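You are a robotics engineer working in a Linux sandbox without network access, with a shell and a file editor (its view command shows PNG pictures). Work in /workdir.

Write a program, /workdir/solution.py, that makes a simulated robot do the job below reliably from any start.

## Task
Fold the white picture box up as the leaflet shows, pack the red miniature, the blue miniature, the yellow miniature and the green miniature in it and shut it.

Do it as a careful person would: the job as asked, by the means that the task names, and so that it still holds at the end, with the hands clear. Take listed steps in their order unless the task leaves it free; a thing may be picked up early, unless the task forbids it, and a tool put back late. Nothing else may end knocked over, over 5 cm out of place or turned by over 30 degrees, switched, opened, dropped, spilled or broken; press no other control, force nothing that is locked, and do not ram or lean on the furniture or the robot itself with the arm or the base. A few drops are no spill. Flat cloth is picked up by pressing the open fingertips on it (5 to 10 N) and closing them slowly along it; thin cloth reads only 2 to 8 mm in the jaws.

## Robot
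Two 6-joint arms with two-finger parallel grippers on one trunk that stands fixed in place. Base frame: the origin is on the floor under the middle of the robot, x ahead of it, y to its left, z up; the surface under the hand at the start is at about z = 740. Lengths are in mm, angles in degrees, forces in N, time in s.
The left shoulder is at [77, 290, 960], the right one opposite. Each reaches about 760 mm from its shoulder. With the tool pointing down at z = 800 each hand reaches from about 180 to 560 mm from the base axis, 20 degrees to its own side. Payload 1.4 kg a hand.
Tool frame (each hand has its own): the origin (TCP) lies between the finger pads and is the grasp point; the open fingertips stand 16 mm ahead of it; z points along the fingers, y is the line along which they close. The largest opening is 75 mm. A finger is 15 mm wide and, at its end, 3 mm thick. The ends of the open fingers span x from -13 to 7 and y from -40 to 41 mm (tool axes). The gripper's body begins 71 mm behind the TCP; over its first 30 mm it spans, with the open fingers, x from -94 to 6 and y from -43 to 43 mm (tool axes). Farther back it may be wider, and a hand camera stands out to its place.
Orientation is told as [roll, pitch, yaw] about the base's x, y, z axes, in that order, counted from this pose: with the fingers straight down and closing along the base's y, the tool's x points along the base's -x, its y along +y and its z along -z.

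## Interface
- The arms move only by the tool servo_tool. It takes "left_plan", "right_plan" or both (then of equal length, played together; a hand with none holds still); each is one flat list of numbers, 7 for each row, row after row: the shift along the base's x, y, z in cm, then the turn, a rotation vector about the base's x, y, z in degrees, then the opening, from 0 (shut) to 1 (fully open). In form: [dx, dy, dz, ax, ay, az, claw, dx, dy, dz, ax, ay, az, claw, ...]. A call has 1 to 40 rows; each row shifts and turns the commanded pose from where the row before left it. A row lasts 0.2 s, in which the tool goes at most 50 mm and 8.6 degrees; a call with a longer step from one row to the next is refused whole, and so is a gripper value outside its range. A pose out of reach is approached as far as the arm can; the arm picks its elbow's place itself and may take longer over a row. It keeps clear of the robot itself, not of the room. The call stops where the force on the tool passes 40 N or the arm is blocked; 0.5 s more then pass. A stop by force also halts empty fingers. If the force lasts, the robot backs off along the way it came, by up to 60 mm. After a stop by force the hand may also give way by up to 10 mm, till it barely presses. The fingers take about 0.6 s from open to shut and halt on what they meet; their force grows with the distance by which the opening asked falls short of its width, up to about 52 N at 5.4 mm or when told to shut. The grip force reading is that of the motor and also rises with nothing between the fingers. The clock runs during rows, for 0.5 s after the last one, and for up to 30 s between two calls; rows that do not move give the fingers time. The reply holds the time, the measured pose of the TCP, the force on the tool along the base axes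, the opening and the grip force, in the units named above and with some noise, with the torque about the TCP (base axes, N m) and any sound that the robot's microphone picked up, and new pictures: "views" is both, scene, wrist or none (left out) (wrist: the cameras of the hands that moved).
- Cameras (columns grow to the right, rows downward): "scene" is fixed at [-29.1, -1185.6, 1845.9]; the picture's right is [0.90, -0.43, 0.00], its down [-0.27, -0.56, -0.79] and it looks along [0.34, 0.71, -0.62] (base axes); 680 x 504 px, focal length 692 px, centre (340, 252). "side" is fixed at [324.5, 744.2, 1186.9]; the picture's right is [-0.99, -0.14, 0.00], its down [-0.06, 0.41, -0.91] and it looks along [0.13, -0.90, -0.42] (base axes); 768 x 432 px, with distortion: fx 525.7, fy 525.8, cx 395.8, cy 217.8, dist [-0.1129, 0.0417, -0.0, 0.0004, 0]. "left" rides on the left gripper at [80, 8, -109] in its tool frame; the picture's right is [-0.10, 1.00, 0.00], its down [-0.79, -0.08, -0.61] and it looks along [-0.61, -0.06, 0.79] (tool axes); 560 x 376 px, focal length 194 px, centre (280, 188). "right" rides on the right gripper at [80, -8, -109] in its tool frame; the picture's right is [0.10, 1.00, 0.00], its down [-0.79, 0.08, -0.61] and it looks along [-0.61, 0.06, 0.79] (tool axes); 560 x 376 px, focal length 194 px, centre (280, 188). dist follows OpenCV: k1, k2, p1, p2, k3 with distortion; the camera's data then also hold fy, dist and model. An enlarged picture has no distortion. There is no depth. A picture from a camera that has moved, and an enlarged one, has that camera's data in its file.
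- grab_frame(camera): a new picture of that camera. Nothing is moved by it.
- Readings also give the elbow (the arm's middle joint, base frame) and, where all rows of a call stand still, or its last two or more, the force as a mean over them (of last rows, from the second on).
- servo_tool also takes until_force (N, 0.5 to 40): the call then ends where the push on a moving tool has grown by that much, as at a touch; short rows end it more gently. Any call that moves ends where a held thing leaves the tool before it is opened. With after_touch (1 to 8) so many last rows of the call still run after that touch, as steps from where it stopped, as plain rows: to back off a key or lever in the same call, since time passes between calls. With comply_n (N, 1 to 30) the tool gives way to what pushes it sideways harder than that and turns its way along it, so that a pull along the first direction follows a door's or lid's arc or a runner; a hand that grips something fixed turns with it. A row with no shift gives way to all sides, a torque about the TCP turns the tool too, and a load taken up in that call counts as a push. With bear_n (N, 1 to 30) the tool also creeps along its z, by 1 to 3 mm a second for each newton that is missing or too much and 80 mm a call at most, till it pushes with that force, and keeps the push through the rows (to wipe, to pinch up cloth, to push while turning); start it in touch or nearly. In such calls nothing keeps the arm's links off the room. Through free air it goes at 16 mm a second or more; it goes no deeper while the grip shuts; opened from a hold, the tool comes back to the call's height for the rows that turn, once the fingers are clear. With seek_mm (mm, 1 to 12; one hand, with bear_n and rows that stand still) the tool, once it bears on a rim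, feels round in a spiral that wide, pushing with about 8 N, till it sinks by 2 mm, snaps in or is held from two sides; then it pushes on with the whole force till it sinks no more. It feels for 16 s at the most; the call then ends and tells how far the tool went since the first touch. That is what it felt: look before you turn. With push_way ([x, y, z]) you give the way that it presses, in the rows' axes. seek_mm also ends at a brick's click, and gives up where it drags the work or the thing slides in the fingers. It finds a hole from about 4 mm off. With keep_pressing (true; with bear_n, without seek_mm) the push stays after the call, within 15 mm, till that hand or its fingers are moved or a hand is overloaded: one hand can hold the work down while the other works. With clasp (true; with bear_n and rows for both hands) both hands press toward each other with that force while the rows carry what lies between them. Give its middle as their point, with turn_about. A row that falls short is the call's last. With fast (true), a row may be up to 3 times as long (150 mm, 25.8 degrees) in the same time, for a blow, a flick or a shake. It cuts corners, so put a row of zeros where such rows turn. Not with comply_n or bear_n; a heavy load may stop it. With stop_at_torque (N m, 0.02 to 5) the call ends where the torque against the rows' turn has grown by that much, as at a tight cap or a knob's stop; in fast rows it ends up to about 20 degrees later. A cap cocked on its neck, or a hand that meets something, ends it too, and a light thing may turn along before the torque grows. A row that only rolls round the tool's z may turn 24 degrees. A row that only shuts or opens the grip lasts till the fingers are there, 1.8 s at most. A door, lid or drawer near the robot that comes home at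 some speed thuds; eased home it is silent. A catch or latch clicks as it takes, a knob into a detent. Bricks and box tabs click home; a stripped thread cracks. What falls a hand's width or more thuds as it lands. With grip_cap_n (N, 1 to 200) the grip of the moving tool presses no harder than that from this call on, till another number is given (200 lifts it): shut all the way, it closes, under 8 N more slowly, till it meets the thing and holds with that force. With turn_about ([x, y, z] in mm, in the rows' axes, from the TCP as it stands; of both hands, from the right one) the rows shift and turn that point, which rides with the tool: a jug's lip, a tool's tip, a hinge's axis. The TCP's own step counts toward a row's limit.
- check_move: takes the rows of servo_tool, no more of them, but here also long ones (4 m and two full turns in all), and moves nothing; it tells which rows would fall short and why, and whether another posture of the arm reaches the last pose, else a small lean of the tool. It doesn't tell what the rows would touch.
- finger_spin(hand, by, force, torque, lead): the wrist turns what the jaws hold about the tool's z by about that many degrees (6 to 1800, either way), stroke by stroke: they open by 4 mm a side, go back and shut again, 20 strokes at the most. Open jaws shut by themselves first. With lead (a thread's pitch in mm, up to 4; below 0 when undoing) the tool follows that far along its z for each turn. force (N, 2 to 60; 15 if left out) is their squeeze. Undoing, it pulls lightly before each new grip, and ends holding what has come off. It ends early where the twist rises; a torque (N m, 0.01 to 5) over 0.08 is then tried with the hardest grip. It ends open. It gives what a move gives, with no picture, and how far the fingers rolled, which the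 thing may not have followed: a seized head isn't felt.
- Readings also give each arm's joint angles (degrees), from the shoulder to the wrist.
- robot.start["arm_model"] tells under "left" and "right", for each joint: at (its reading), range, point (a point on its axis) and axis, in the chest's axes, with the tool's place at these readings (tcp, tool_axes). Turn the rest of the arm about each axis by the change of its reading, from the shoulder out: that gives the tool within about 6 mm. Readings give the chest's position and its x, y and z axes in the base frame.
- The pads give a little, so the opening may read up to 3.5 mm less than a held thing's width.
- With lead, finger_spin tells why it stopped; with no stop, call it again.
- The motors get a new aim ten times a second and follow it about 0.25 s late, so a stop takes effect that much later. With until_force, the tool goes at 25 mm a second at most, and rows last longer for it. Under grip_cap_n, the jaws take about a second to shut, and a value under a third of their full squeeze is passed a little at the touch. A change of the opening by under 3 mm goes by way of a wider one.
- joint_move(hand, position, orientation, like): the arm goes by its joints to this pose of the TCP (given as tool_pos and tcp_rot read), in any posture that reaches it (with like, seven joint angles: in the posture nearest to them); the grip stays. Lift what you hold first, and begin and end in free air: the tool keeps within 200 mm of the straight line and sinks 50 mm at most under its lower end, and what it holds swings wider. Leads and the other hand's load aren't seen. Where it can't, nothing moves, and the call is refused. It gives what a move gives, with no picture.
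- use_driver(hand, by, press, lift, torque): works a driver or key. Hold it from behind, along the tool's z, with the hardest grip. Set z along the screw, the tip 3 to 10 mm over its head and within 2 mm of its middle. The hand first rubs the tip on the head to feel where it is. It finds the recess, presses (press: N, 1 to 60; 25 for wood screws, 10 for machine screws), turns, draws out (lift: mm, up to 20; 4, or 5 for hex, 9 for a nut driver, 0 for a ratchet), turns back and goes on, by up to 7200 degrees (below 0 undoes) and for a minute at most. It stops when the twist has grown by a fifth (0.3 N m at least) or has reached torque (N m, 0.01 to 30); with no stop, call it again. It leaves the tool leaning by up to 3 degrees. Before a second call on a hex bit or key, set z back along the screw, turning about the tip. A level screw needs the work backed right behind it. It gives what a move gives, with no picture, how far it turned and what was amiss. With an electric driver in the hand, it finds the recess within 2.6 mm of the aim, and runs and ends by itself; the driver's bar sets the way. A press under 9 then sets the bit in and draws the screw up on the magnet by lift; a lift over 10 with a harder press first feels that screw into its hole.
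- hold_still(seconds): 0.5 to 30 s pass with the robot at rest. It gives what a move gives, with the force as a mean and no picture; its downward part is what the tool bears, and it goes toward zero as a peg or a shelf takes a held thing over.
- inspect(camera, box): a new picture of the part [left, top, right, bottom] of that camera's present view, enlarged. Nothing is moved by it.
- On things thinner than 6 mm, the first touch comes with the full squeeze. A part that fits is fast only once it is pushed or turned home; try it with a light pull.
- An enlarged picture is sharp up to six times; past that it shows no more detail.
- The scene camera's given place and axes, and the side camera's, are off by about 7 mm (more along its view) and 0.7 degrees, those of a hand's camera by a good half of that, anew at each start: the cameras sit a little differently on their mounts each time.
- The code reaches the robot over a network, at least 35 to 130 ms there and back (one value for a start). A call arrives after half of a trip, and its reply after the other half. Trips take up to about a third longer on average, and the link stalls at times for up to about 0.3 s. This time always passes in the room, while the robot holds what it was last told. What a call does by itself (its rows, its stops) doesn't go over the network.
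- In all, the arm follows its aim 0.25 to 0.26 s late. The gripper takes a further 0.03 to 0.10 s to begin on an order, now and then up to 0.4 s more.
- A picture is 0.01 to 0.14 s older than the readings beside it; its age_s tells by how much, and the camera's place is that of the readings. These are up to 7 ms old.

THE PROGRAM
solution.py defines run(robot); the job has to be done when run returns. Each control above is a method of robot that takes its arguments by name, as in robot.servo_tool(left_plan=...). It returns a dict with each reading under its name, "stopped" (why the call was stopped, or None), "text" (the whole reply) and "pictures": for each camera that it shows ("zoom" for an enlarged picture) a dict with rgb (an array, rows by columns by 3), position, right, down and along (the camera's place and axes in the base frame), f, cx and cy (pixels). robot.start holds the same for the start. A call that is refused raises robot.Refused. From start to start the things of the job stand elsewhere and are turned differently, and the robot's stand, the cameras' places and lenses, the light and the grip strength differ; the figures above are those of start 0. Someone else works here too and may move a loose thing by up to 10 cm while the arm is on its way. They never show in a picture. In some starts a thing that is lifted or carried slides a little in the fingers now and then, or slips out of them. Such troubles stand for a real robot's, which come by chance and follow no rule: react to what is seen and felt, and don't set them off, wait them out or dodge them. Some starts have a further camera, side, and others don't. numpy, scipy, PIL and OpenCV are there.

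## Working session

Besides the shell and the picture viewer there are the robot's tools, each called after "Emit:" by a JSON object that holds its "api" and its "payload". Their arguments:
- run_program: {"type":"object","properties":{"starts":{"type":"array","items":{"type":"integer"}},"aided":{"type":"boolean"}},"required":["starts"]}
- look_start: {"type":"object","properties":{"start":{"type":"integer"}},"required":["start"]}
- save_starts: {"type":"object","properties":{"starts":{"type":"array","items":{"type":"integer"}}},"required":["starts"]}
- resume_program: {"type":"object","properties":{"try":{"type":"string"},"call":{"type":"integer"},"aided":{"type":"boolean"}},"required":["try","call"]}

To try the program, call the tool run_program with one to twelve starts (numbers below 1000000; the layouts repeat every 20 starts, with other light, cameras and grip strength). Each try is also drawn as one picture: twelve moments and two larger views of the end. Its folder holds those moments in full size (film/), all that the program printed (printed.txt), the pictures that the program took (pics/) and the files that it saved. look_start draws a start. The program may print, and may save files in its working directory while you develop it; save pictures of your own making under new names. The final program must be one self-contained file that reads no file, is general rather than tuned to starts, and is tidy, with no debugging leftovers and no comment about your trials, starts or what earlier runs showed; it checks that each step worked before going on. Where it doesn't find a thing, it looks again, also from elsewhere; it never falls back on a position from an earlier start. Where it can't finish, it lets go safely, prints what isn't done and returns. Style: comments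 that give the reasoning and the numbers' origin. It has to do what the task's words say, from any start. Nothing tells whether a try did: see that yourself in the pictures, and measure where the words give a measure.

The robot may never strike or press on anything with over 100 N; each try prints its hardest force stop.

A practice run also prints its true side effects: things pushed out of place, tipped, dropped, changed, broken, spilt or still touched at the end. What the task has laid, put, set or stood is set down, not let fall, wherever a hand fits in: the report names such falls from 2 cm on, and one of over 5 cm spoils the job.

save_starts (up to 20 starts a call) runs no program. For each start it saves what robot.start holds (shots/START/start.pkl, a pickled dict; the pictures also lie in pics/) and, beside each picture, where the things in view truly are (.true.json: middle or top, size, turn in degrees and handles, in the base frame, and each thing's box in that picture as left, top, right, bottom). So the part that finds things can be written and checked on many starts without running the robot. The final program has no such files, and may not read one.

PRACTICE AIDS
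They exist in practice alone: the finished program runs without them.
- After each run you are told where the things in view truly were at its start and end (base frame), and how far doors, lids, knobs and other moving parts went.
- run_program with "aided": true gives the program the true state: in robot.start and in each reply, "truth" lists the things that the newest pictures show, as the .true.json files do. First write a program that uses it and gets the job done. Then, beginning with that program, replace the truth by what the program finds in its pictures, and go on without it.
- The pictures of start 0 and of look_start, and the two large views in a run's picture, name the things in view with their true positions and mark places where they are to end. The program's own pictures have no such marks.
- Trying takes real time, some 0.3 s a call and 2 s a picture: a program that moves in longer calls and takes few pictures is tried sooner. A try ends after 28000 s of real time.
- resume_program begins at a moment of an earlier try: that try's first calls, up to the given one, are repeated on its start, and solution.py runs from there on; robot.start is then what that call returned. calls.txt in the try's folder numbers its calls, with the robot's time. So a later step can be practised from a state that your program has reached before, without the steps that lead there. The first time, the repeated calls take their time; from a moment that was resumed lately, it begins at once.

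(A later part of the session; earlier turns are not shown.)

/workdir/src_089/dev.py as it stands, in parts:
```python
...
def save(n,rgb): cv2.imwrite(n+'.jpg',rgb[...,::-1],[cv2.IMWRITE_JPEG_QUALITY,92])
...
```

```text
truly, parts that move: white picture box back wall turns from 90 (shut) to 0 (open) degrees: -0 at the start, -0.4 to 90.7 on the way, 87 at the end; white picture box inner wall turns from 90 (shut) to 0 (open) degrees: 0 at the start, 0 to 110.1 on the way, 90.8 at the end; white picture box wall top turns from 90 (shut) to 0 (open) degrees: 0 at the start, -0.1 to 98 on the way, 88.1 at the end; white picture box left front ear turns from 90 (shut) to 0 (open) degrees: 0 at the start, -9.6 to 146.2 on the way, 89.5 at the end; white picture box left back ear turns from 90 (shut) to 0 (open) degrees: 0 at the start, -9.5 to 147.5 on the way, 89.5 at the end; white picture box front wall turns from 90 (shut) to 0 (open) degrees: -0 at the start, -0.2 to 90.8 on the way, 89.2 at the end; white picture box right back ear turns from 90 (shut) to 0 (open) degrees: 0 at the start, -4.2 to 150.9 on the way, 89.5 at the end; white picture box lid turns from 90 (shut) to 0 (open) degrees: 0 at the start, -1.4 to 95.1 on the way, 95.1 at the end
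The box is folded, packed and shut.

start 175: the program ran to its end; ended at 957 s after 448 calls; force stops 1, the hardest at 40 N; side effects: none; picture: runs/089_start175/film.png
truly, at the start (base frame, mm): white picture box middle [382.0, 222.0, 741.0], turned 172.0 degrees; red miniature middle [568.0, 206.0, 754.0], turned -82.0 degrees; white picture box inside top [382.0, 220.0, 743.0], turned 172.0 degrees; blue miniature middle [575.0, 124.0, 754.0], turned -87.0 degrees; yellow miniature middle [582.0, 42.0, 754.0], turned -84.0 degrees; green miniature middle [589.0, -40.0, 754.0], turned -88.0 degrees; white picture box right side middle [272.0, 238.0, 741.0], turned to 0.0 degrees (shut 90.0, open 0.0); white picture box front wall middle [399.0, 337.0, 741.0], turned to -0.0 degrees (shut 90.0, open 0.0); white picture box right front ear middle [289.0, 354.0, 741.0], turned to 0.0 degrees (shut 90.0, open 0.0); white picture box wall top middle [402.0, 360.0, 741.0], turned to 0.0 degrees (shut 90.0, open 0.0); white picture box inner wall middle [405.0, 382.0, 741.0], turned to 0.0 degrees (shut 90.0, open 0.0); white picture box back wall middle [365.0, 107.0, 741.0], turned to -0.0 degrees (shut 90.0, open 0.0); white picture box right back ear middle [256.0, 124.0, 741.0], turned to 0.0 degrees (shut 90.0, open 0.0); white picture box left side middle [492.0, 206.0, 741.0], turned to 0.0 degrees (shut 90.0, open 0.0); white picture box left front ear middle [509.0, 322.0, 741.0], turned to 0.0 degrees (shut 90.0, open 0.0); white picture box left back ear middle [475.0, 92.0, 741.0], turned to 0.0 degrees (shut 90.0, open 0.0)
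truly, at the end (base frame, mm): white picture box middle [380.0, 41.0, 741.0], turned 180.0 degrees; red miniature middle [417.0, 6.0, 751.0], turned -88.0 degrees; white picture box inside top [380.0, 40.0, 743.0], turned 180.0 degrees; blue miniature middle [341.0, 1.0, 751.0], turned -86.0 degrees; yellow miniature middle [415.0, 75.0, 751.0], turned -93.0 degrees; green miniature middle [340.0, 66.0, 751.0], turned -88.0 degrees; white picture box wall top middle [380.0, 135.0, 781.0], turned to 88.6 degrees (shut 90.0, open 0.0); white picture box inner wall middle [380.0, 131.0, 762.0], turned to 90.3 degrees (shut 90.0, open 0.0); white picture box front wall middle [380.0, 138.0, 761.0], turned to 89.2 degrees (shut 90.0, open 0.0); white picture box lid flap middle [380.0, 127.0, 759.0], turned to 84.9 degrees (shut 90.0, open 0.0); white picture box right front ear middle [313.0, 135.0, 761.0], turned to 89.5 degrees (shut 90.0, open 0.0); white picture box back wall middle [380.0, -56.0, 761.0], turned to 87.4 degrees (shut 90.0, open 0.0); white picture box lid middle [380.0, 35.0, 777.0], turned to 94.7 degrees (shut 90.0, open 0.0); white picture box left front ear middle [448.0, 135.0, 761.0], turned to 89.5 degrees (shut 90.0, open 0.0); white picture box left back ear middle [449.0, -52.0, 761.0], turned to 90.1 degrees (shut 90.0, open 0.0); white picture box right lid wing middle [292.0, 37.0, 762.0], turned to 87.2 degrees (shut 90.0, open 0.0)
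truly, parts that move: white picture box right side turns from 90 (shut) to 0 (open) degrees: 0 at the start, 0 to 135.5 on the way, 89.4 at the end; white picture box front wall turns from 90 (shut) to 0 (open) degrees: -0 at the start, -0.2 to 90.8 on the way, 89.2 at the end; white picture box right front ear turns from 90 (shut) to 0 (open) degrees: 0 at the start, -1.6 to 151.8 on the way, 89.5 at the end; white picture box wall top turns from 90 (shut) to 0 (open) degrees: 0 at the start, -0.2 to 97.8 on the way, 88.6 at the end; white picture box inner wall turns from 90 (shut) to 0 (open) degrees: 0 at the start, 0 to 108.7 on the way, 90.3 at the end; white picture box back wall turns from 90 (shut) to 0 (open) degrees: -0 at the start, -1.5 to 87.4 on the way, 87.4 at the end; white picture box right back ear turns from 90 (shut) to 0 (open) degrees: 0 at the start, -1.7 to 154 on the way, 90.1 at the end; white picture box left side turns from 90 (shut) to 0 (open) degrees: 0 at the start, 0 to 140.9 on the way, 89.4 at the end
The box is folded, packed and shut.

start 176: the program ran to its end; ended at 924 s after 409 calls; force stops 1, the hardest at 40 N; side effects: none; picture: runs/089_start176/film.png
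truly, at the start (base frame, mm): white picture box middle [449.0, 42.0, 741.0], turned 175.0 degrees; red miniature middle [635.0, 53.0, 754.0], turned -92.0 degrees; white picture box inside top [449.0, 41.0, 743.0], turned 175.0 degrees; blue miniature middle [627.0, -29.0, 754.0], turned -97.0 degrees; yellow miniature middle [620.0, -110.0, 754.0], turned -94.0 degrees; green miniature middle [613.0, -192.0, 754.0], turned -98.0 degrees; white picture box right lid wing middle [327.0, -178.0, 741.0], turned to 0.0 degrees (shut 90.0, open 0.0); white picture box lid middle [429.0, -184.0, 741.0], turned to 0.0 degrees (shut 90.0, open 0.0); white picture box lid flap middle [420.0, -290.0, 741.0], turned to 0.0 degrees (shut 90.0, open 0.0); white picture box right back ear middle [328.0, -63.0, 741.0], turned to 0.0 degrees (shut 90.0, open 0.0); white picture box back wall middle [439.0, -73.0, 741.0], turned to -0.0 degrees (shut 90.0, open 0.0); white picture box left lid wing middle [530.0, -195.0, 741.0], turned to 0.0 degrees (shut 90.0, open 0.0); white picture box right side middle [338.0, 52.0, 741.0], turned to 0.0 degrees (shut 90.0, open 0.0); white picture box right front ear middle [348.0, 169.0, 741.0], turned to 0.0 degrees (shut 90.0, open 0.0); white picture box left back ear middle [549.0, -82.0, 741.0], turned to 0.0 degrees (shut 90.0, open 0.0); white picture box front wall middle [459.0, 158.0, 741.0], turned to -0.0 degrees (shut 90.0, open 0.0)
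truly, at the end (base frame, mm): white picture box middle [383.0, -3.0, 741.0], turned -179.0 degrees; red miniature middle [413.0, -36.0, 751.0], turned -88.0 degrees; white picture box inside top [383.0, -5.0, 743.0], turned -179.0 degrees; blue miniature middle [341.0, -36.0, 751.0], turned -89.0 degrees; yellow miniature middle [424.0, 27.0, 751.0], turned -87.0 degrees; green miniature middle [344.0, 28.0, 751.0], turned -87.0 degrees; white picture box wall top middle [382.0, 90.0, 781.0], turned to 88.1 degrees (shut 90.0, open 0.0); white picture box inner wall middle [382.0, 86.0, 762.0], turned to 91.0 degrees (shut 90.0, open 0.0); white picture box front wall middle [382.0, 94.0, 761.0], turned to 89.2 degrees (shut 90.0, open 0.0); white picture box lid flap middle [382.0, 82.0, 759.0], turned to 84.9 degrees (shut 90.0, open 0.0); white picture box right front ear middle [315.0, 89.0, 761.0], turned to 89.5 degrees (shut 90.0, open 0.0); white picture box back wall middle [384.0, -101.0, 761.0], turned to 87.4 degrees (shut 90.0, open 0.0); white picture box lid middle [383.0, -10.0, 777.0], turned to 94.6 degrees (shut 90.0, open 0.0); white picture box left front ear middle [450.0, 91.0, 761.0], turned to 89.5 degrees (shut 90.0, open 0.0); white picture box right back ear middle [315.0, -97.0, 761.0], turned to 90.1 degrees (shut 90.0, open 0.0); white picture box left back ear middle [454.0, -96.0, 761.0], turned to 90.1 degrees (shut 90.0, open 0.0)
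truly, parts that move: white picture box right lid wing turns from 90 (shut) to 0 (open) degrees: 0 at the start, 0 to 148 on the way, 87.1 at the end; white picture box lid turns from 90 (shut) to 0 (open) degrees: 0 at the start, -0.3 to 94.7 on the way, 94.6 at the end; white picture box lid flap turns from 90 (shut) to 0 (open) degrees: 0 at the start, -15.1 to 112.3 on the way, 84.9 at the end; white picture box right back ear turns from 90 (shut) to 0 (open) degrees: 0 at the start, -7.3 to 153.1 on the way, 90.1 at the end; white picture box back wall turns from 90 (shut) to 0 (open) degrees: -0 at the start, -0.7 to 90.6 on the way, 87.4 at the end; white picture box left lid wing turns from 90 (shut) to 0 (open) degrees: 0 at the start, 0 to 148.6 on the way, 87.8 at the end; white picture box right side turns from 90 (shut) to 0 (open) degrees: 0 at the start, 0 to 137.8 on the way, 89.4 at the end; white picture box right front ear turns from 90 (shut) to 0 (open) degrees: 0 at the start, -7.3 to 151.1 on the way, 89.5 at the end
The box is folded, packed and shut.

start 177: the program ran to its end; ended at 1047 s after 511 calls; force stops 0; side effects: none; picture: runs/089_start177/film.png
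truly, at the start (base frame, mm): white picture box middle [396.0, 97.0, 741.0], turned -178.0 degrees; red miniature middle [594.0, 114.0, 754.0], turned -93.0 degrees; white picture box inside top [396.0, 95.0, 743.0], turned -178.0 degrees; blue miniature middle [586.0, 32.0, 754.0], turned -98.0 degrees; yellow miniature middle [578.0, -49.0, 754.0], turned -95.0 degrees; green miniature middle [570.0, -131.0, 754.0], turned -99.0 degrees; white picture box front wall middle [393.0, 213.0, 741.0], turned to -0.0 degrees (shut 90.0, open 0.0); white picture box wall top middle [392.0, 236.0, 741.0], turned to 0.0 degrees (shut 90.0, open 0.0); white picture box right front ear middle [282.0, 210.0, 741.0], turned to 0.0 degrees (shut 90.0, open 0.0); white picture box inner wall middle [391.0, 258.0, 741.0], turned to 0.0 degrees (shut 90.0, open 0.0); white picture box right side middle [285.0, 93.0, 741.0], turned to 0.0 degrees (shut 90.0, open 0.0); white picture box right lid wing middle [302.0, -137.0, 741.0], turned to 0.0 degrees (shut 90.0, open 0.0); white picture box left front ear middle [503.0, 217.0, 741.0], turned to 0.0 degrees (shut 90.0, open 0.0); white picture box left side middle [507.0, 100.0, 741.0], turned to 0.0 degrees (shut 90.0, open 0.0); white picture box lid middle [404.0, -131.0, 741.0], turned to 0.0 degrees (shut 90.0, open 0.0); white picture box right back ear middle [289.0, -22.0, 741.0], turned to 0.0 degrees (shut 90.0, open 0.0)
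truly, at the end (base frame, mm): white picture box middle [382.0, 1.0, 741.0], turned -180.0 degrees; red miniature middle [417.0, -30.0, 751.0], turned -90.0 degrees; white picture box inside top [382.0, 0.0, 743.0], turned -180.0 degrees; blue miniature middle [342.0, -33.0, 751.0], turned -89.0 degrees; yellow miniature middle [418.0, 33.0, 751.0], turned -88.0 degrees; green miniature middle [341.0, 30.0, 751.0], turned -87.0 degrees; white picture box wall top middle [382.0, 95.0, 781.0], turned to 87.5 degrees (shut 90.0, open 0.0); white picture box inner wall middle [382.0, 91.0, 762.0], turned to 91.4 degrees (shut 90.0, open 0.0); white picture box front wall middle [382.0, 98.0, 761.0], turned to 89.2 degrees (shut 90.0, open 0.0); white picture box lid flap middle [382.0, 86.0, 759.0], turned to 84.3 degrees (shut 90.0, open 0.0); white picture box back wall middle [383.0, -96.0, 761.0], turned to 86.9 degrees (shut 90.0, open 0.0); white picture box right front ear middle [315.0, 95.0, 761.0], turned to 89.5 degrees (shut 90.0, open 0.0); white picture box lid middle [382.0, -6.0, 777.0], turned to 95.1 degrees (shut 90.0, open 0.0); white picture box left front ear middle [450.0, 95.0, 761.0], turned to 89.5 degrees (shut 90.0, open 0.0); white picture box right back ear middle [313.0, -92.0, 761.0], turned to 89.4 degrees (shut 90.0, open 0.0); white picture box left back ear middle [452.0, -92.0, 761.0], turned to 89.4 degrees (shut 90.0, open 0.0)
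truly, parts that move: white picture box front wall turns from 90 (shut) to 0 (open) degrees: -0 at the start, -0.2 to 90.8 on the way, 89.2 at the end; white picture box wall top turns from 90 (shut) to 0 (open) degrees: 0 at the start, -0.6 to 97.7 on the way, 87.5 at the end; white picture box right front ear turns from 90 (shut) to 0 (open) degrees: 0 at the start, -0.1 to 152.3 on the way, 89.5 at the end; white picture box inner wall turns from 90 (shut) to 0 (open) degrees: 0 at the start, 0 to 109.9 on the way, 91.4 at the end; white picture box right side turns from 90 (shut) to 0 (open) degrees: 0 at the start, 0 to 132.4 on the way, 89.5 at the end; white picture box right lid wing turns from 90 (shut) to 0 (open) degrees: 0 at the start, 0 to 148.3 on the way, 87.2 at the end; white picture box left front ear turns from 90 (shut) to 0 (open) degrees: 0 at the start, -18.3 to 148.2 on the way, 89.5 at the end; white picture box left side turns from 90 (shut) to 0 (open) degrees: 0 at the start, 0 to 142.3 on the way, 89.5 at the end
The box is folded, packed and shut.

start 178: the program ran to its end; ended at 961 s after 444 calls; force stops 0; side effects: none; picture: runs/089_start178/film.png
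truly, at the start (base frame, mm): white picture box middle [327.0, 167.0, 741.0], turned -169.0 degrees; red miniature middle [553.0, -229.0, 754.0], turned 97.0 degrees; white picture box inside top [327.0, 165.0, 743.0], turned -169.0 degrees; blue miniature middle [548.0, -147.0, 754.0], turned 92.0 degrees; yellow miniature middle [543.0, -65.0, 754.0], turned 95.0 degrees; green miniature middle [538.0, 17.0, 754.0], turned 91.0 degrees; white picture box lid flap middle [389.0, -161.0, 741.0], turned to 0.0 degrees (shut 90.0, open 0.0); white picture box lid middle [369.0, -57.0, 741.0], turned to 0.0 degrees (shut 90.0, open 0.0); white picture box right lid wing middle [270.0, -78.0, 741.0], turned to 0.0 degrees (shut 90.0, open 0.0); white picture box right side middle [218.0, 146.0, 741.0], turned to 0.0 degrees (shut 90.0, open 0.0); white picture box back wall middle [349.0, 53.0, 741.0], turned to -0.0 degrees (shut 90.0, open 0.0); white picture box right back ear middle [240.0, 33.0, 741.0], turned to 0.0 degrees (shut 90.0, open 0.0); white picture box left side middle [436.0, 187.0, 741.0], turned to 0.0 degrees (shut 90.0, open 0.0); white picture box front wall middle [305.0, 281.0, 741.0], turned to -0.0 degrees (shut 90.0, open 0.0); white picture box left lid wing middle [470.0, -40.0, 741.0], turned to 0.0 degrees (shut 90.0, open 0.0); white picture box left back ear middle [457.0, 74.0, 741.0], turned to 0.0 degrees (shut 90.0, open 0.0)
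truly, at the end (base frame, mm): white picture box middle [379.0, -10.0, 741.0], turned 179.0 degrees; red miniature middle [415.0, -44.0, 751.0], turned 90.0 degrees; white picture box inside top [379.0, -11.0, 743.0], turned 179.0 degrees; blue miniature middle [338.0, -41.0, 751.0], turned 90.0 degrees; yellow miniature middle [418.0, 19.0, 751.0], turned 91.0 degrees; green miniature middle [338.0, 29.0, 751.0], turned 87.0 degrees; white picture box wall top middle [381.0, 84.0, 781.0], turned to 86.9 degrees (shut 90.0, open 0.0); white picture box inner wall middle [381.0, 80.0, 762.0], turned to 92.0 degrees (shut 90.0, open 0.0); white picture box front wall middle [381.0, 87.0, 761.0], turned to 89.2 degrees (shut 90.0, open 0.0); white picture box lid flap middle [381.0, 75.0, 759.0], turned to 84.5 degrees (shut 90.0, open 0.0); white picture box back wall middle [377.0, -107.0, 761.0], turned to 87.1 degrees (shut 90.0, open 0.0); white picture box right front ear middle [313.0, 85.0, 761.0], turned to 89.5 degrees (shut 90.0, open 0.0); white picture box lid middle [379.0, -17.0, 777.0], turned to 95.0 degrees (shut 90.0, open 0.0); white picture box left front ear middle [448.0, 82.0, 761.0], turned to 89.5 degrees (shut 90.0, open 0.0); white picture box right back ear middle [308.0, -102.0, 761.0], turned to 89.7 degrees (shut 90.0, open 0.0); white picture box left back ear middle [447.0, -104.0, 761.0], turned to 89.7 degrees (shut 90.0, open 0.0)
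truly, parts that move: white picture box lid flap turns from 90 (shut) to 0 (open) degrees: 0 at the start, -14.7 to 110.3 on the way, 84.5 at the end; white picture box lid turns from 90 (shut) to 0 (open) degrees: 0 at the start, -1.9 to 95.1 on the way, 95 at the end; white picture box right lid wing turns from 90 (shut) to 0 (open) degrees: 0 at the start, 0 to 148.2 on the way, 87.2 at the end; white picture box right side turns from 90 (shut) to 0 (open) degrees: 0 at the start, 0 to 137.2 on the way, 89.5 at the end; white picture box back wall turns from 90 (shut) to 0 (open) degrees: -0 at the start, -0.3 to 90.6 on the way, 87.1 at the end; white picture box right back ear turns from 90 (shut) to 0 (open) degrees: 0 at the start, -4.4 to 151.7 on the way, 89.7 at the end; white picture box left side turns from 90 (shut) to 0 (open) degrees: 0 at the start, 0 to 138 on the way, 89.5 at the end; white picture box front wall turns from 90 (shut) to 0 (open) degrees: -0 at the start, -0.3 to 90.8 on the way, 89.2 at the end
The box is folded, packed and shut.

start 179: the program ran to its end; ended at 1020 s after 484 calls; force stops 0; side effects: none; picture: runs/089_start179/film.png
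truly, at the start (base frame, mm): white picture box middle [312.0, 11.0, 741.0], turned 155.0 degrees; red miniature middle [558.0, 151.0, 754.0], turned -93.0 degrees; white picture box inside top [312.0, 9.0, 743.0], turned 155.0 degrees; blue miniature middle [549.0, 69.0, 754.0], turned -98.0 degrees; yellow miniature middle [541.0, -12.0, 754.0], turned -95.0 degrees; green miniature middle [532.0, -94.0, 754.0], turned -99.0 degrees; white picture box back wall middle [264.0, -95.0, 741.0], turned to -0.0 degrees (shut 90.0, open 0.0); white picture box left back ear middle [365.0, -140.0, 741.0], turned to 0.0 degrees (shut 90.0, open 0.0); white picture box left side middle [414.0, -36.0, 741.0], turned to 0.0 degrees (shut 90.0, open 0.0); white picture box lid middle [218.0, -196.0, 741.0], turned to 0.0 degrees (shut 90.0, open 0.0); white picture box left lid wing middle [310.0, -241.0, 741.0], turned to 0.0 degrees (shut 90.0, open 0.0); white picture box right back ear middle [164.0, -48.0, 741.0], turned to 0.0 degrees (shut 90.0, open 0.0); white picture box right front ear middle [260.0, 164.0, 741.0], turned to 0.0 degrees (shut 90.0, open 0.0); white picture box right side middle [211.0, 57.0, 741.0], turned to 0.0 degrees (shut 90.0, open 0.0); white picture box front wall middle [361.0, 116.0, 741.0], turned to -0.0 degrees (shut 90.0, open 0.0); white picture box wall top middle [370.0, 137.0, 741.0], turned to 0.0 degrees (shut 90.0, open 0.0)
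truly, at the end (base frame, mm): white picture box middle [373.0, 17.0, 741.0], turned 179.0 degrees; red miniature middle [413.0, -14.0, 751.0], turned -91.0 degrees; white picture box inside top [373.0, 15.0, 743.0], turned 179.0 degrees; blue miniature middle [330.0, -15.0, 751.0], turned -92.0 degrees; yellow miniature middle [413.0, 49.0, 751.0], turned -91.0 degrees; green miniature middle [338.0, 47.0, 751.0], turned -91.0 degrees; white picture box wall top middle [375.0, 111.0, 781.0], turned to 89.2 degrees (shut 90.0, open 0.0); white picture box inner wall middle [375.0, 107.0, 761.0], turned to 89.8 degrees (shut 90.0, open 0.0); white picture box front wall middle [375.0, 114.0, 761.0], turned to 89.2 degrees (shut 90.0, open 0.0); white picture box lid flap middle [374.0, 102.0, 759.0], turned to 84.8 degrees (shut 90.0, open 0.0); white picture box back wall middle [372.0, -80.0, 761.0], turned to 87.4 degrees (shut 90.0, open 0.0); white picture box lid middle [373.0, 10.0, 777.0], turned to 94.7 degrees (shut 90.0, open 0.0); white picture box right front ear middle [307.0, 111.0, 761.0], turned to 89.5 degrees (shut 90.0, open 0.0); white picture box left front ear middle [442.0, 110.0, 761.0], turned to 89.5 degrees (shut 90.0, open 0.0); white picture box left back ear middle [442.0, -77.0, 761.0], turned to 90.0 degrees (shut 90.0, open 0.0); white picture box right lid wing middle [286.0, 14.0, 762.0], turned to 87.5 degrees (shut 90.0, open 0.0)
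truly, parts that move: white picture box back wall turns from 90 (shut) to 0 (open) degrees: -0 at the start, -0.3 to 90.7 on the way, 87.4 at the end; white picture box left back ear turns from 90 (shut) to 0 (open) degrees: 0 at the start, -16.9 to 148.3 on the way, 90 at the end; white picture box left side turns from 90 (shut) to 0 (open) degrees: 0 at the start, 0 to 141.8 on the way, 89.4 at the end; white picture box lid turns from 90 (shut) to 0 (open) degrees: 0 at the start, -2.4 to 94.7 on the way, 94.7 at the end; white picture box left lid wing turns from 90 (shut) to 0 (open) degrees: 0 at the start, 0 to 149.2 on the way, 87.4 at the end; white picture box right back ear turns from 90 (shut) to 0 (open) degrees: 0 at the start, -3.8 to 153.8 on the way, 90 at the end; white picture box right front ear turns from 90 (shut) to 0 (open) degrees: 0 at the start, -2 to 151.7 on the way, 89.5 at the end; white picture box right side turns from 90 (shut) to 0 (open) degrees: 0 at the start, 0 to 135.3 on the way, 89.4 at the end
The box is folded, packed and shut.

start 180: the program ran to its end; ended at 1011 s after 470 calls; force stops 1, the hardest at 40 N; side effects: none; picture: runs/089_start180/film.png
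truly, at the start (base frame, mm): white picture box middle [405.0, 65.0, 741.0], turned -173.0 degrees; red miniature middle [628.0, -98.0, 754.0], turned 94.0 degrees; white picture box inside top [406.0, 64.0, 743.0], turned -173.0 degrees; blue miniature middle [626.0, -16.0, 754.0], turned 89.0 degrees; yellow miniature middle [624.0, 66.0, 754.0], turned 92.0 degrees; green miniature middle [622.0, 148.0, 754.0], turned 88.0 degrees; white picture box right back ear middle [310.0, -63.0, 741.0], turned to 0.0 degrees (shut 90.0, open 0.0); white picture box right lid wing middle [332.0, -175.0, 741.0], turned to 0.0 degrees (shut 90.0, open 0.0); white picture box lid middle [433.0, -160.0, 741.0], turned to 0.0 degrees (shut 90.0, open 0.0); white picture box back wall middle [420.0, -50.0, 741.0], turned to -0.0 degrees (shut 90.0, open 0.0); white picture box right front ear middle [281.0, 168.0, 741.0], turned to 0.0 degrees (shut 90.0, open 0.0); white picture box right side middle [295.0, 52.0, 741.0], turned to 0.0 degrees (shut 90.0, open 0.0); white picture box front wall middle [391.0, 181.0, 741.0], turned to -0.0 degrees (shut 90.0, open 0.0); white picture box wall top middle [388.0, 204.0, 741.0], turned to 0.0 degrees (shut 90.0, open 0.0); white picture box inner wall middle [386.0, 226.0, 741.0], turned to 0.0 degrees (shut 90.0, open 0.0); white picture box lid flap middle [446.0, -266.0, 741.0], turned to 0.0 degrees (shut 90.0, open 0.0)
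truly, at the end (base frame, mm): white picture box middle [365.0, 26.0, 741.0], turned -178.0 degrees; red miniature middle [400.0, -5.0, 751.0], turned 94.0 degrees; white picture box inside top [365.0, 24.0, 743.0], turned -178.0 degrees; blue miniature middle [323.0, -9.0, 751.0], turned 94.0 degrees; yellow miniature middle [398.0, 62.0, 751.0], turned 89.0 degrees; green miniature middle [319.0, 60.0, 751.0], turned 89.0 degrees; white picture box wall top middle [361.0, 119.0, 781.0], turned to 87.9 degrees (shut 90.0, open 0.0); white picture box inner wall middle [361.0, 115.0, 762.0], turned to 91.1 degrees (shut 90.0, open 0.0); white picture box front wall middle [361.0, 122.0, 761.0], turned to 89.2 degrees (shut 90.0, open 0.0); white picture box lid flap middle [361.0, 111.0, 759.0], turned to 84.3 degrees (shut 90.0, open 0.0); white picture box back wall middle [368.0, -72.0, 761.0], turned to 86.9 degrees (shut 90.0, open 0.0); white picture box lid middle [365.0, 19.0, 777.0], turned to 95.1 degrees (shut 90.0, open 0.0); white picture box right front ear middle [294.0, 116.0, 761.0], turned to 89.5 degrees (shut 90.0, open 0.0); white picture box left front ear middle [428.0, 122.0, 761.0], turned to 89.5 degrees (shut 90.0, open 0.0); white picture box right back ear middle [299.0, -70.0, 761.0], turned to 89.3 degrees (shut 90.0, open 0.0); white picture box left back ear middle [438.0, -65.0, 761.0], turned to 89.3 degrees (shut 90.0, open 0.0)
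truly, parts that move: white picture box right back ear turns from 90 (shut) to 0 (open) degrees: 0 at the start, -4.1 to 151.5 on the way, 89.3 at the end; white picture box right lid wing turns from 90 (shut) to 0 (open) degrees: 0 at the start, 0 to 147.9 on the way, 87.2 at the end; white picture box lid turns from 90 (shut) to 0 (open) degrees: 0 at the start, -1.3 to 95.2 on the way, 95.1 at the end; white picture box back wall turns from 90 (shut) to 0 (open) degrees: -0 at the start, -0.3 to 90.7 on the way, 86.9 at the end; white picture box right front ear turns from 90 (shut) to 0 (open) degrees: 0 at the start, -4 to 153.6 on the way, 89.5 at the end; white picture box right side turns from 90 (shut) to 0 (open) degrees: 0 at the start, 0 to 137.2 on the way, 89.5 at the end; white picture box front wall turns from 90 (shut) to 0 (open) degrees: -0 at the start, -0.2 to 90.8 on the way, 89.2 at the end; white picture box wall top turns from 90 (shut) to 0 (open) degrees: 0 at the start, -0.3 to 98.1 on the way, 87.9 at the end
The box is folded, packed and shut.

start 181: the program ran to its end; ended at 876 s after 396 calls; force stops 1, the hardest at 40 N; side effects: none; picture: runs/089_start181/film.png
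truly, at the start (base frame, mm): white picture box middle [299.0, 62.0, 741.0], turned -162.0 degrees; red miniature middle [534.0, 132.0, 754.0], turned -86.0 degrees; white picture box inside top [300.0, 61.0, 743.0], turned -162.0 degrees; blue miniature middle [535.0, 50.0, 754.0], turned -91.0 degrees; yellow miniature middle [537.0, -32.0, 754.0], turned -88.0 degrees; green miniature middle [538.0, -114.0, 754.0], turned -92.0 degrees; white picture box back wall middle [335.0, -48.0, 741.0], turned to -0.0 degrees (shut 90.0, open 0.0); white picture box lid middle [369.0, -154.0, 741.0], turned to 0.0 degrees (shut 90.0, open 0.0); white picture box right back ear middle [229.0, -82.0, 741.0], turned to 0.0 degrees (shut 90.0, open 0.0); white picture box right lid wing middle [273.0, -188.0, 741.0], turned to 0.0 degrees (shut 90.0, open 0.0); white picture box left lid wing middle [467.0, -125.0, 741.0], turned to 0.0 degrees (shut 90.0, open 0.0); white picture box left back ear middle [440.0, -13.0, 741.0], turned to 0.0 degrees (shut 90.0, open 0.0); white picture box front wall middle [263.0, 173.0, 741.0], turned to -0.0 degrees (shut 90.0, open 0.0); white picture box lid flap middle [402.0, -255.0, 741.0], turned to 0.0 degrees (shut 90.0, open 0.0); white picture box right side middle [193.0, 28.0, 741.0], turned to 0.0 degrees (shut 90.0, open 0.0); white picture box wall top middle [256.0, 195.0, 741.0], turned to 0.0 degrees (shut 90.0, open 0.0)
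truly, at the end (base frame, mm): white picture box middle [363.0, -7.0, 741.0], turned 180.0 degrees; red miniature middle [404.0, -42.0, 751.0], turned -87.0 degrees; white picture box inside top [363.0, -9.0, 743.0], turned 180.0 degrees; blue miniature middle [322.0, -41.0, 751.0], turned -91.0 degrees; yellow miniature middle [403.0, 20.0, 751.0], turned -88.0 degrees; green miniature middle [329.0, 21.0, 751.0], turned -89.0 degrees; white picture box wall top middle [364.0, 86.0, 781.0], turned to 89.0 degrees (shut 90.0, open 0.0); white picture box inner wall middle [364.0, 83.0, 761.0], turned to 89.9 degrees (shut 90.0, open 0.0); white picture box front wall middle [364.0, 90.0, 761.0], turned to 89.2 degrees (shut 90.0, open 0.0); white picture box back wall middle [362.0, -105.0, 761.0], turned to 87.4 degrees (shut 90.0, open 0.0); white picture box lid flap middle [364.0, 78.0, 759.0], turned to 84.9 degrees (shut 90.0, open 0.0); white picture box right front ear middle [296.0, 87.0, 761.0], turned to 89.5 degrees (shut 90.0, open 0.0); white picture box lid middle [363.0, -14.0, 777.0], turned to 94.7 degrees (shut 90.0, open 0.0); white picture box left front ear middle [431.0, 86.0, 761.0], turned to 89.5 degrees (shut 90.0, open 0.0); white picture box right back ear middle [293.0, -100.0, 761.0], turned to 90.1 degrees (shut 90.0, open 0.0); white picture box left back ear middle [432.0, -101.0, 761.0], turned to 90.0 degrees (shut 90.0, open 0.0)
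truly, parts that move: white picture box back wall turns from 90 (shut) to 0 (open) degrees: -0 at the start, -0.2 to 90.7 on the way, 87.4 at the end; white picture box lid turns from 90 (shut) to 0 (open) degrees: 0 at the start, -2.1 to 94.7 on the way, 94.7 at the end; white picture box right back ear turns from 90 (shut) to 0 (open) degrees: 0 at the start, -3.7 to 152.8 on the way, 90.1 at the end; white picture box right lid wing turns from 90 (shut) to 0 (open) degrees: 0 at the start, 0 to 147.9 on the way, 87.7 at the end; white picture box left lid wing turns from 90 (shut) to 0 (open) degrees: 0 at the start, -0.7 to 147.8 on the way, 87.2 at the end; white picture box left back ear turns from 90 (shut) to 0 (open) degrees: 0 at the start, -22.7 to 147.8 on the way, 90 at the end; white picture box front wall turns from 90 (shut) to 0 (open) degrees: -0 at the start, -1.7 to 90.8 on the way, 89.2 at the end; white picture box lid flap turns from 90 (shut) to 0 (open) degrees: 0 at the start, -15.1 to 112.1 on the way, 84.9 at the end
The box is folded, packed and shut.

start 182: the program ran to its end; ended at 895 s after 414 calls; force stops 0; side effects: none; picture: runs/089_start182/film.png
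truly, at the start (base frame, mm): white picture box middle [371.0, 78.0, 741.0], turned -165.0 degrees; red miniature middle [573.0, 170.0, 754.0], turned 97.0 degrees; white picture box inside top [371.0, 76.0, 743.0], turned -165.0 degrees; blue miniature middle [567.0, 252.0, 754.0], turned 92.0 degrees; yellow miniature middle [561.0, 334.0, 754.0], turned 95.0 degrees; green miniature middle [555.0, 415.0, 754.0], turned 91.0 degrees; white picture box right side middle [263.0, 49.0, 741.0], turned to 0.0 degrees (shut 90.0, open 0.0); white picture box right back ear middle [294.0, -63.0, 741.0], turned to 0.0 degrees (shut 90.0, open 0.0); white picture box back wall middle [401.0, -34.0, 741.0], turned to -0.0 degrees (shut 90.0, open 0.0); white picture box right front ear middle [233.0, 162.0, 741.0], turned to 0.0 degrees (shut 90.0, open 0.0); white picture box right lid wing middle [333.0, -171.0, 741.0], turned to 0.0 degrees (shut 90.0, open 0.0); white picture box front wall middle [340.0, 190.0, 741.0], turned to -0.0 degrees (shut 90.0, open 0.0); white picture box lid middle [430.0, -142.0, 741.0], turned to 0.0 degrees (shut 90.0, open 0.0); white picture box wall top middle [334.0, 212.0, 741.0], turned to 0.0 degrees (shut 90.0, open 0.0); white picture box left side middle [478.0, 107.0, 741.0], turned to 0.0 degrees (shut 90.0, open 0.0); white picture box left back ear middle [508.0, -5.0, 741.0], turned to 0.0 degrees (shut 90.0, open 0.0)
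truly, at the end (base frame, mm): white picture box middle [375.0, 56.0, 741.0], turned -179.0 degrees; red miniature middle [412.0, 24.0, 751.0], turned 91.0 degrees; white picture box inside top [375.0, 54.0, 743.0], turned -179.0 degrees; blue miniature middle [340.0, 27.0, 751.0], turned 91.0 degrees; yellow miniature middle [410.0, 91.0, 751.0], turned 92.0 degrees; green miniature middle [333.0, 88.0, 751.0], turned 92.0 degrees; white picture box wall top middle [373.0, 149.0, 781.0], turned to 88.1 degrees (shut 90.0, open 0.0); white picture box inner wall middle [373.0, 145.0, 762.0], turned to 90.8 degrees (shut 90.0, open 0.0); white picture box front wall middle [373.0, 152.0, 761.0], turned to 89.2 degrees (shut 90.0, open 0.0); white picture box lid flap middle [373.0, 141.0, 759.0], turned to 84.3 degrees (shut 90.0, open 0.0); white picture box back wall middle [378.0, -42.0, 761.0], turned to 86.9 degrees (shut 90.0, open 0.0); white picture box lid middle [375.0, 49.0, 777.0], turned to 95.1 degrees (shut 90.0, open 0.0); white picture box right front ear middle [305.0, 147.0, 761.0], turned to 89.5 degrees (shut 90.0, open 0.0); white picture box left front ear middle [440.0, 151.0, 761.0], turned to 89.5 degrees (shut 90.0, open 0.0); white picture box right back ear middle [308.0, -40.0, 761.0], turned to 89.4 degrees (shut 90.0, open 0.0); white picture box left back ear middle [447.0, -36.0, 761.0], turned to 89.4 degrees (shut 90.0, open 0.0)
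truly, parts that move: white picture box right side turns from 90 (shut) to 0 (open) degrees: 0 at the start, 0 to 137.2 on the way, 89.5 at the end; white picture box right back ear turns from 90 (shut) to 0 (open) degrees: 0 at the start, -4.2 to 151.2 on the way, 89.4 at the end; white picture box back wall turns from 90 (shut) to 0 (open) degrees: -0 at the start, -0.4 to 90.6 on the way, 86.9 at the end; white picture box right front ear turns from 90 (shut) to 0 (open) degrees: 0 at the start, -4 to 150.9 on the way, 89.5 at the end; white picture box right lid wing turns from 90 (shut) to 0 (open) degrees: 0 at the start, -0.1 to 147.7 on the way, 87.2 at the end; white picture box front wall turns from 90 (shut) to 0 (open) degrees: -0 at the start, -0.1 to 90.8 on the way, 89.2 at the end; white picture box lid turns from 90 (shut) to 0 (open) degrees: 0 at the start, -0.5 to 95.2 on the way, 95.1 at the end; white picture box wall top turns from 90 (shut) to 0 (open) degrees: 0 at the start, -0.5 to 97.5 on the way, 88.1 at the end
The box is folded, packed and shut.

start 183: the program ran to its end; ended at 957 s after 463 calls; force stops 0; side effects: none; picture: runs/089_start183/film.png
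truly, at the start (base frame, mm): white picture box middle [338.0, -65.0, 741.0], turned -155.0 degrees; red miniature middle [576.0, -104.0, 754.0], turned 94.0 degrees; white picture box inside top [338.0, -66.0, 743.0], turned -155.0 degrees; blue miniature middle [574.0, -22.0, 754.0], turned 89.0 degrees; yellow miniature middle [572.0, 60.0, 754.0], turned 92.0 degrees; green miniature middle [570.0, 142.0, 754.0], turned 88.0 degrees; white picture box right back ear middle [285.0, -216.0, 741.0], turned to 0.0 degrees (shut 90.0, open 0.0); white picture box back wall middle [386.0, -170.0, 741.0], turned to -0.0 degrees (shut 90.0, open 0.0); white picture box right lid wing middle [342.0, -316.0, 741.0], turned to 0.0 degrees (shut 90.0, open 0.0); white picture box lid middle [433.0, -271.0, 741.0], turned to 0.0 degrees (shut 90.0, open 0.0); white picture box right side middle [237.0, -111.0, 741.0], turned to 0.0 degrees (shut 90.0, open 0.0); white picture box left back ear middle [487.0, -123.0, 741.0], turned to 0.0 degrees (shut 90.0, open 0.0); white picture box left lid wing middle [527.0, -231.0, 741.0], turned to 0.0 degrees (shut 90.0, open 0.0); white picture box left side middle [438.0, -18.0, 741.0], turned to 0.0 degrees (shut 90.0, open 0.0); white picture box lid flap middle [478.0, -368.0, 741.0], turned to 0.0 degrees (shut 90.0, open 0.0); white picture box front wall middle [289.0, 41.0, 741.0], turned to -0.0 degrees (shut 90.0, open 0.0)
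truly, at the end (base frame, mm): white picture box middle [372.0, 6.0, 741.0], turned 179.0 degrees; red miniature middle [408.0, -27.0, 751.0], turned 90.0 degrees; white picture box inside top [372.0, 5.0, 743.0], turned 179.0 degrees; blue miniature middle [331.0, -24.0, 751.0], turned 90.0 degrees; yellow miniature middle [411.0, 38.0, 751.0], turned 88.0 degrees; green miniature middle [331.0, 41.0, 751.0], turned 88.0 degrees; white picture box wall top middle [374.0, 100.0, 781.0], turned to 86.8 degrees (shut 90.0, open 0.0); white picture box inner wall middle [374.0, 96.0, 762.0], turned to 92.1 degrees (shut 90.0, open 0.0); white picture box front wall middle [374.0, 103.0, 761.0], turned to 89.2 degrees (shut 90.0, open 0.0); white picture box lid flap middle [374.0, 92.0, 759.0], turned to 84.6 degrees (shut 90.0, open 0.0); white picture box right front ear middle [307.0, 101.0, 761.0], turned to 89.5 degrees (shut 90.0, open 0.0); white picture box lid middle [372.0, 0.0, 777.0], turned to 94.9 degrees (shut 90.0, open 0.0); white picture box back wall middle [370.0, -91.0, 761.0], turned to 87.1 degrees (shut 90.0, open 0.0); white picture box left front ear middle [442.0, 98.0, 761.0], turned to 89.5 degrees (shut 90.0, open 0.0); white picture box right back ear middle [300.0, -85.0, 761.0], turned to 89.8 degrees (shut 90.0, open 0.0); white picture box left back ear middle [439.0, -88.0, 761.0], turned to 89.7 degrees (shut 90.0, open 0.0)
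truly, parts that move: white picture box right back ear turns from 90 (shut) to 0 (open) degrees: 0 at the start, -6 to 153.9 on the way, 89.8 at the end; white picture box back wall turns from 90 (shut) to 0 (open) degrees: -0 at the start, -0.9 to 89.8 on the way, 87.1 at the end; white picture box right lid wing turns from 90 (shut) to 0 (open) degrees: 0 at the start, 0 to 148.6 on the way, 87.1 at the end; white picture box lid turns from 90 (shut) to 0 (open) degrees: 0 at the start, -0.3 to 95 on the way, 94.9 at the end; white picture box right side turns from 90 (shut) to 0 (open) degrees: 0 at the start, 0 to 138.3 on the way, 89.4 at the end; white picture box left back ear turns from 90 (shut) to 0 (open) degrees: 0 at the start, -14.7 to 148.3 on the way, 89.7 at the end; white picture box left lid wing turns from 90 (shut) to 0 (open) degrees: 0 at the start, 0 to 150.2 on the way, 88.5 at the end; white picture box left side turns from 90 (shut) to 0 (open) degrees: 0 at the start, 0 to 141.2 on the way, 89.4 at the end
The box is folded, packed and shut.
```

```bash
cd /workdir && cmp solution.py runs/089_start172/solution.py && echo same && ls runs/089_start172/film | head -20 && for s in $(seq 172 183); do cat runs/089_start$s/printed.txt | tr '\n' ' '; echo; done | sort | uniq -c; python3 - <<'EOF'
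from PIL import Image, ImageDraw
import glob,re
W=390; sheet=Image.new('RGB',(W*4,262*3))
for k,s in enumerate(range(172,184)):
    fs=sorted(glob.glob('/workdir/runs/089_start%d/pics/*_left.png'%s),key=lambda f:int(re.search(r'/(\d+)_left',f)[1]))
    im=Image.open(fs[-1]).convert('RGB').resize((W,262)); ImageDraw.Draw(im).text((5,5),str(s),fill='yellow')
    sheet.paste(im,(k%4*W,k//4*262))
sheet.save('/tmp/a.png')
EOF
```

```text
same
00_0s.png
01_28s.png
02_65s.png
03_93s.png
04_134s.png
05_181s.png
06_265s.png
07_348s.png
08_491s.png
09_615s.png
10_799s.png
11_881s.png
     12 The box is folded, packed and shut. 
```

View /tmp/a.png

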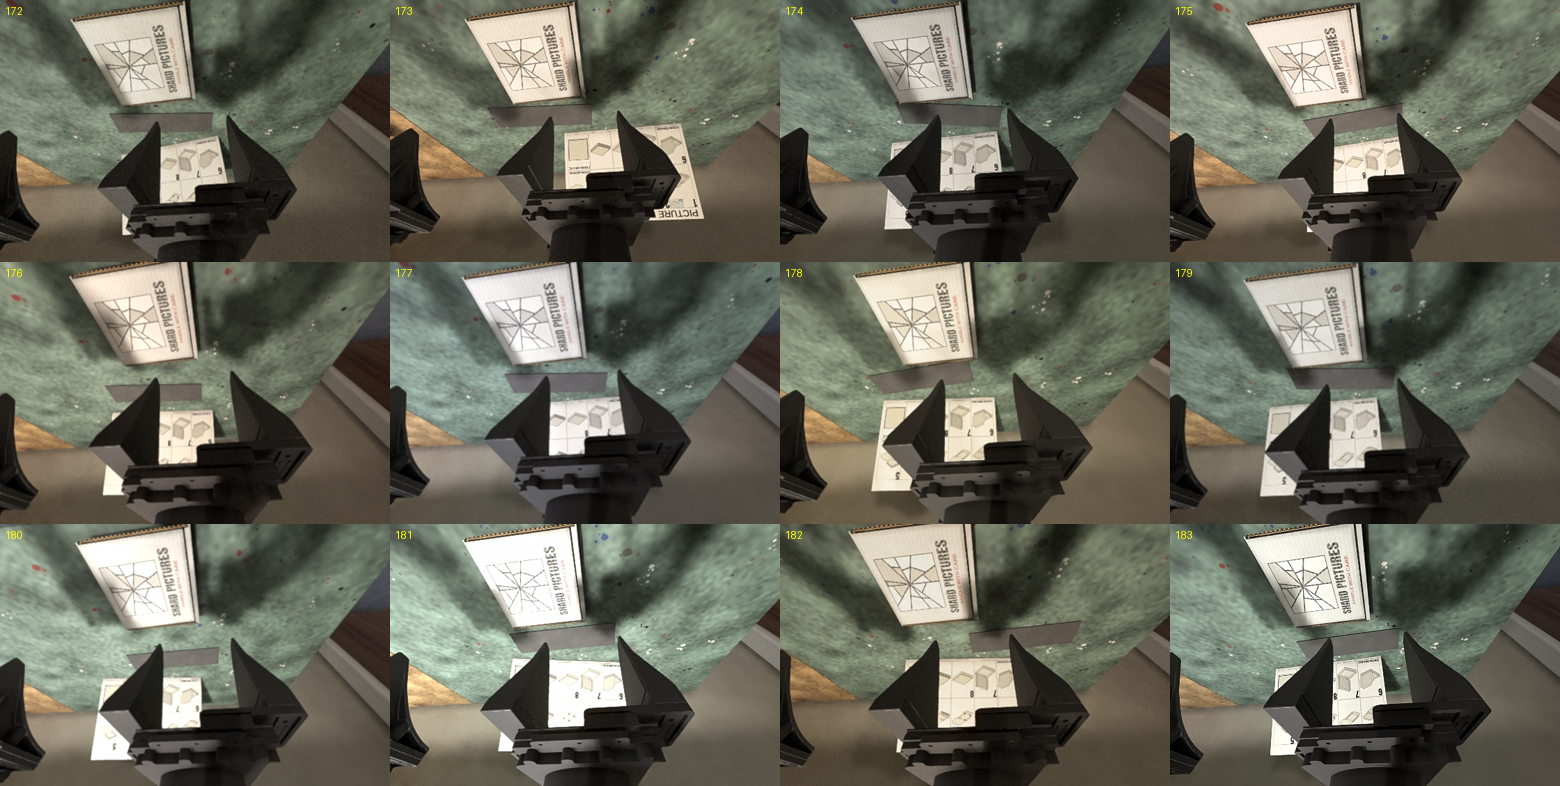

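```bash
cd /workdir && python3 - <<'EOF'
import ast,re,collections
s=open('solution.py').read(); t=ast.parse(s)
words=collections.Counter(re.findall(r'\w+',s))
print('defined but unused:',[n.name for n in ast.walk(t) if isinstance(n,(ast.FunctionDef,ast.ClassDef)) and words[n.name]==1 and not n.name.startswith('__')])
print('constants unused:',[x.id for n in t.body if isinstance(n,ast.Assign) for tg in n.targets for x in ast.walk(tg) if isinstance(x,ast.Name) and words[x.id]==1])
for f in ast.walk(t):
    if isinstance(f,ast.FunctionDef):
        st={n.id for n in ast.walk(f) if isinstance(n,ast.Name) and isinstance(n.ctx,ast.Store)}|{a.arg for a in f.args.args}
        ld={n.id for n in ast.walk(f) if isinstance(n,ast.Name) and isinstance(n.ctx,ast.Load)}
        if st-ld-{'_','self'}: print('unused local',f.name,st-ld-{'_','self'})
print('imports:',[l for l in s.split('\n') if re.match(r'(import|from) ',l)])
EOF
grep -n -i -E "trial|earlier run|practice|debug|start [0-9]|truth|aided|\bopen\(|imwrite|print\(" solution.py
```

```text
defined but unused: []
constants unused: []
imports: ['import copy', 'import re', 'import cv2', 'import numpy as np', 'from scipy.spatial.transform import Rotation']
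2210:                print('Trouble: %s.' % trouble)
2226:            print('Not done: %s.' % ', '.join(name for _, name in STEPS[k:]))
2228:    print('The box is folded, packed and shut.')
```

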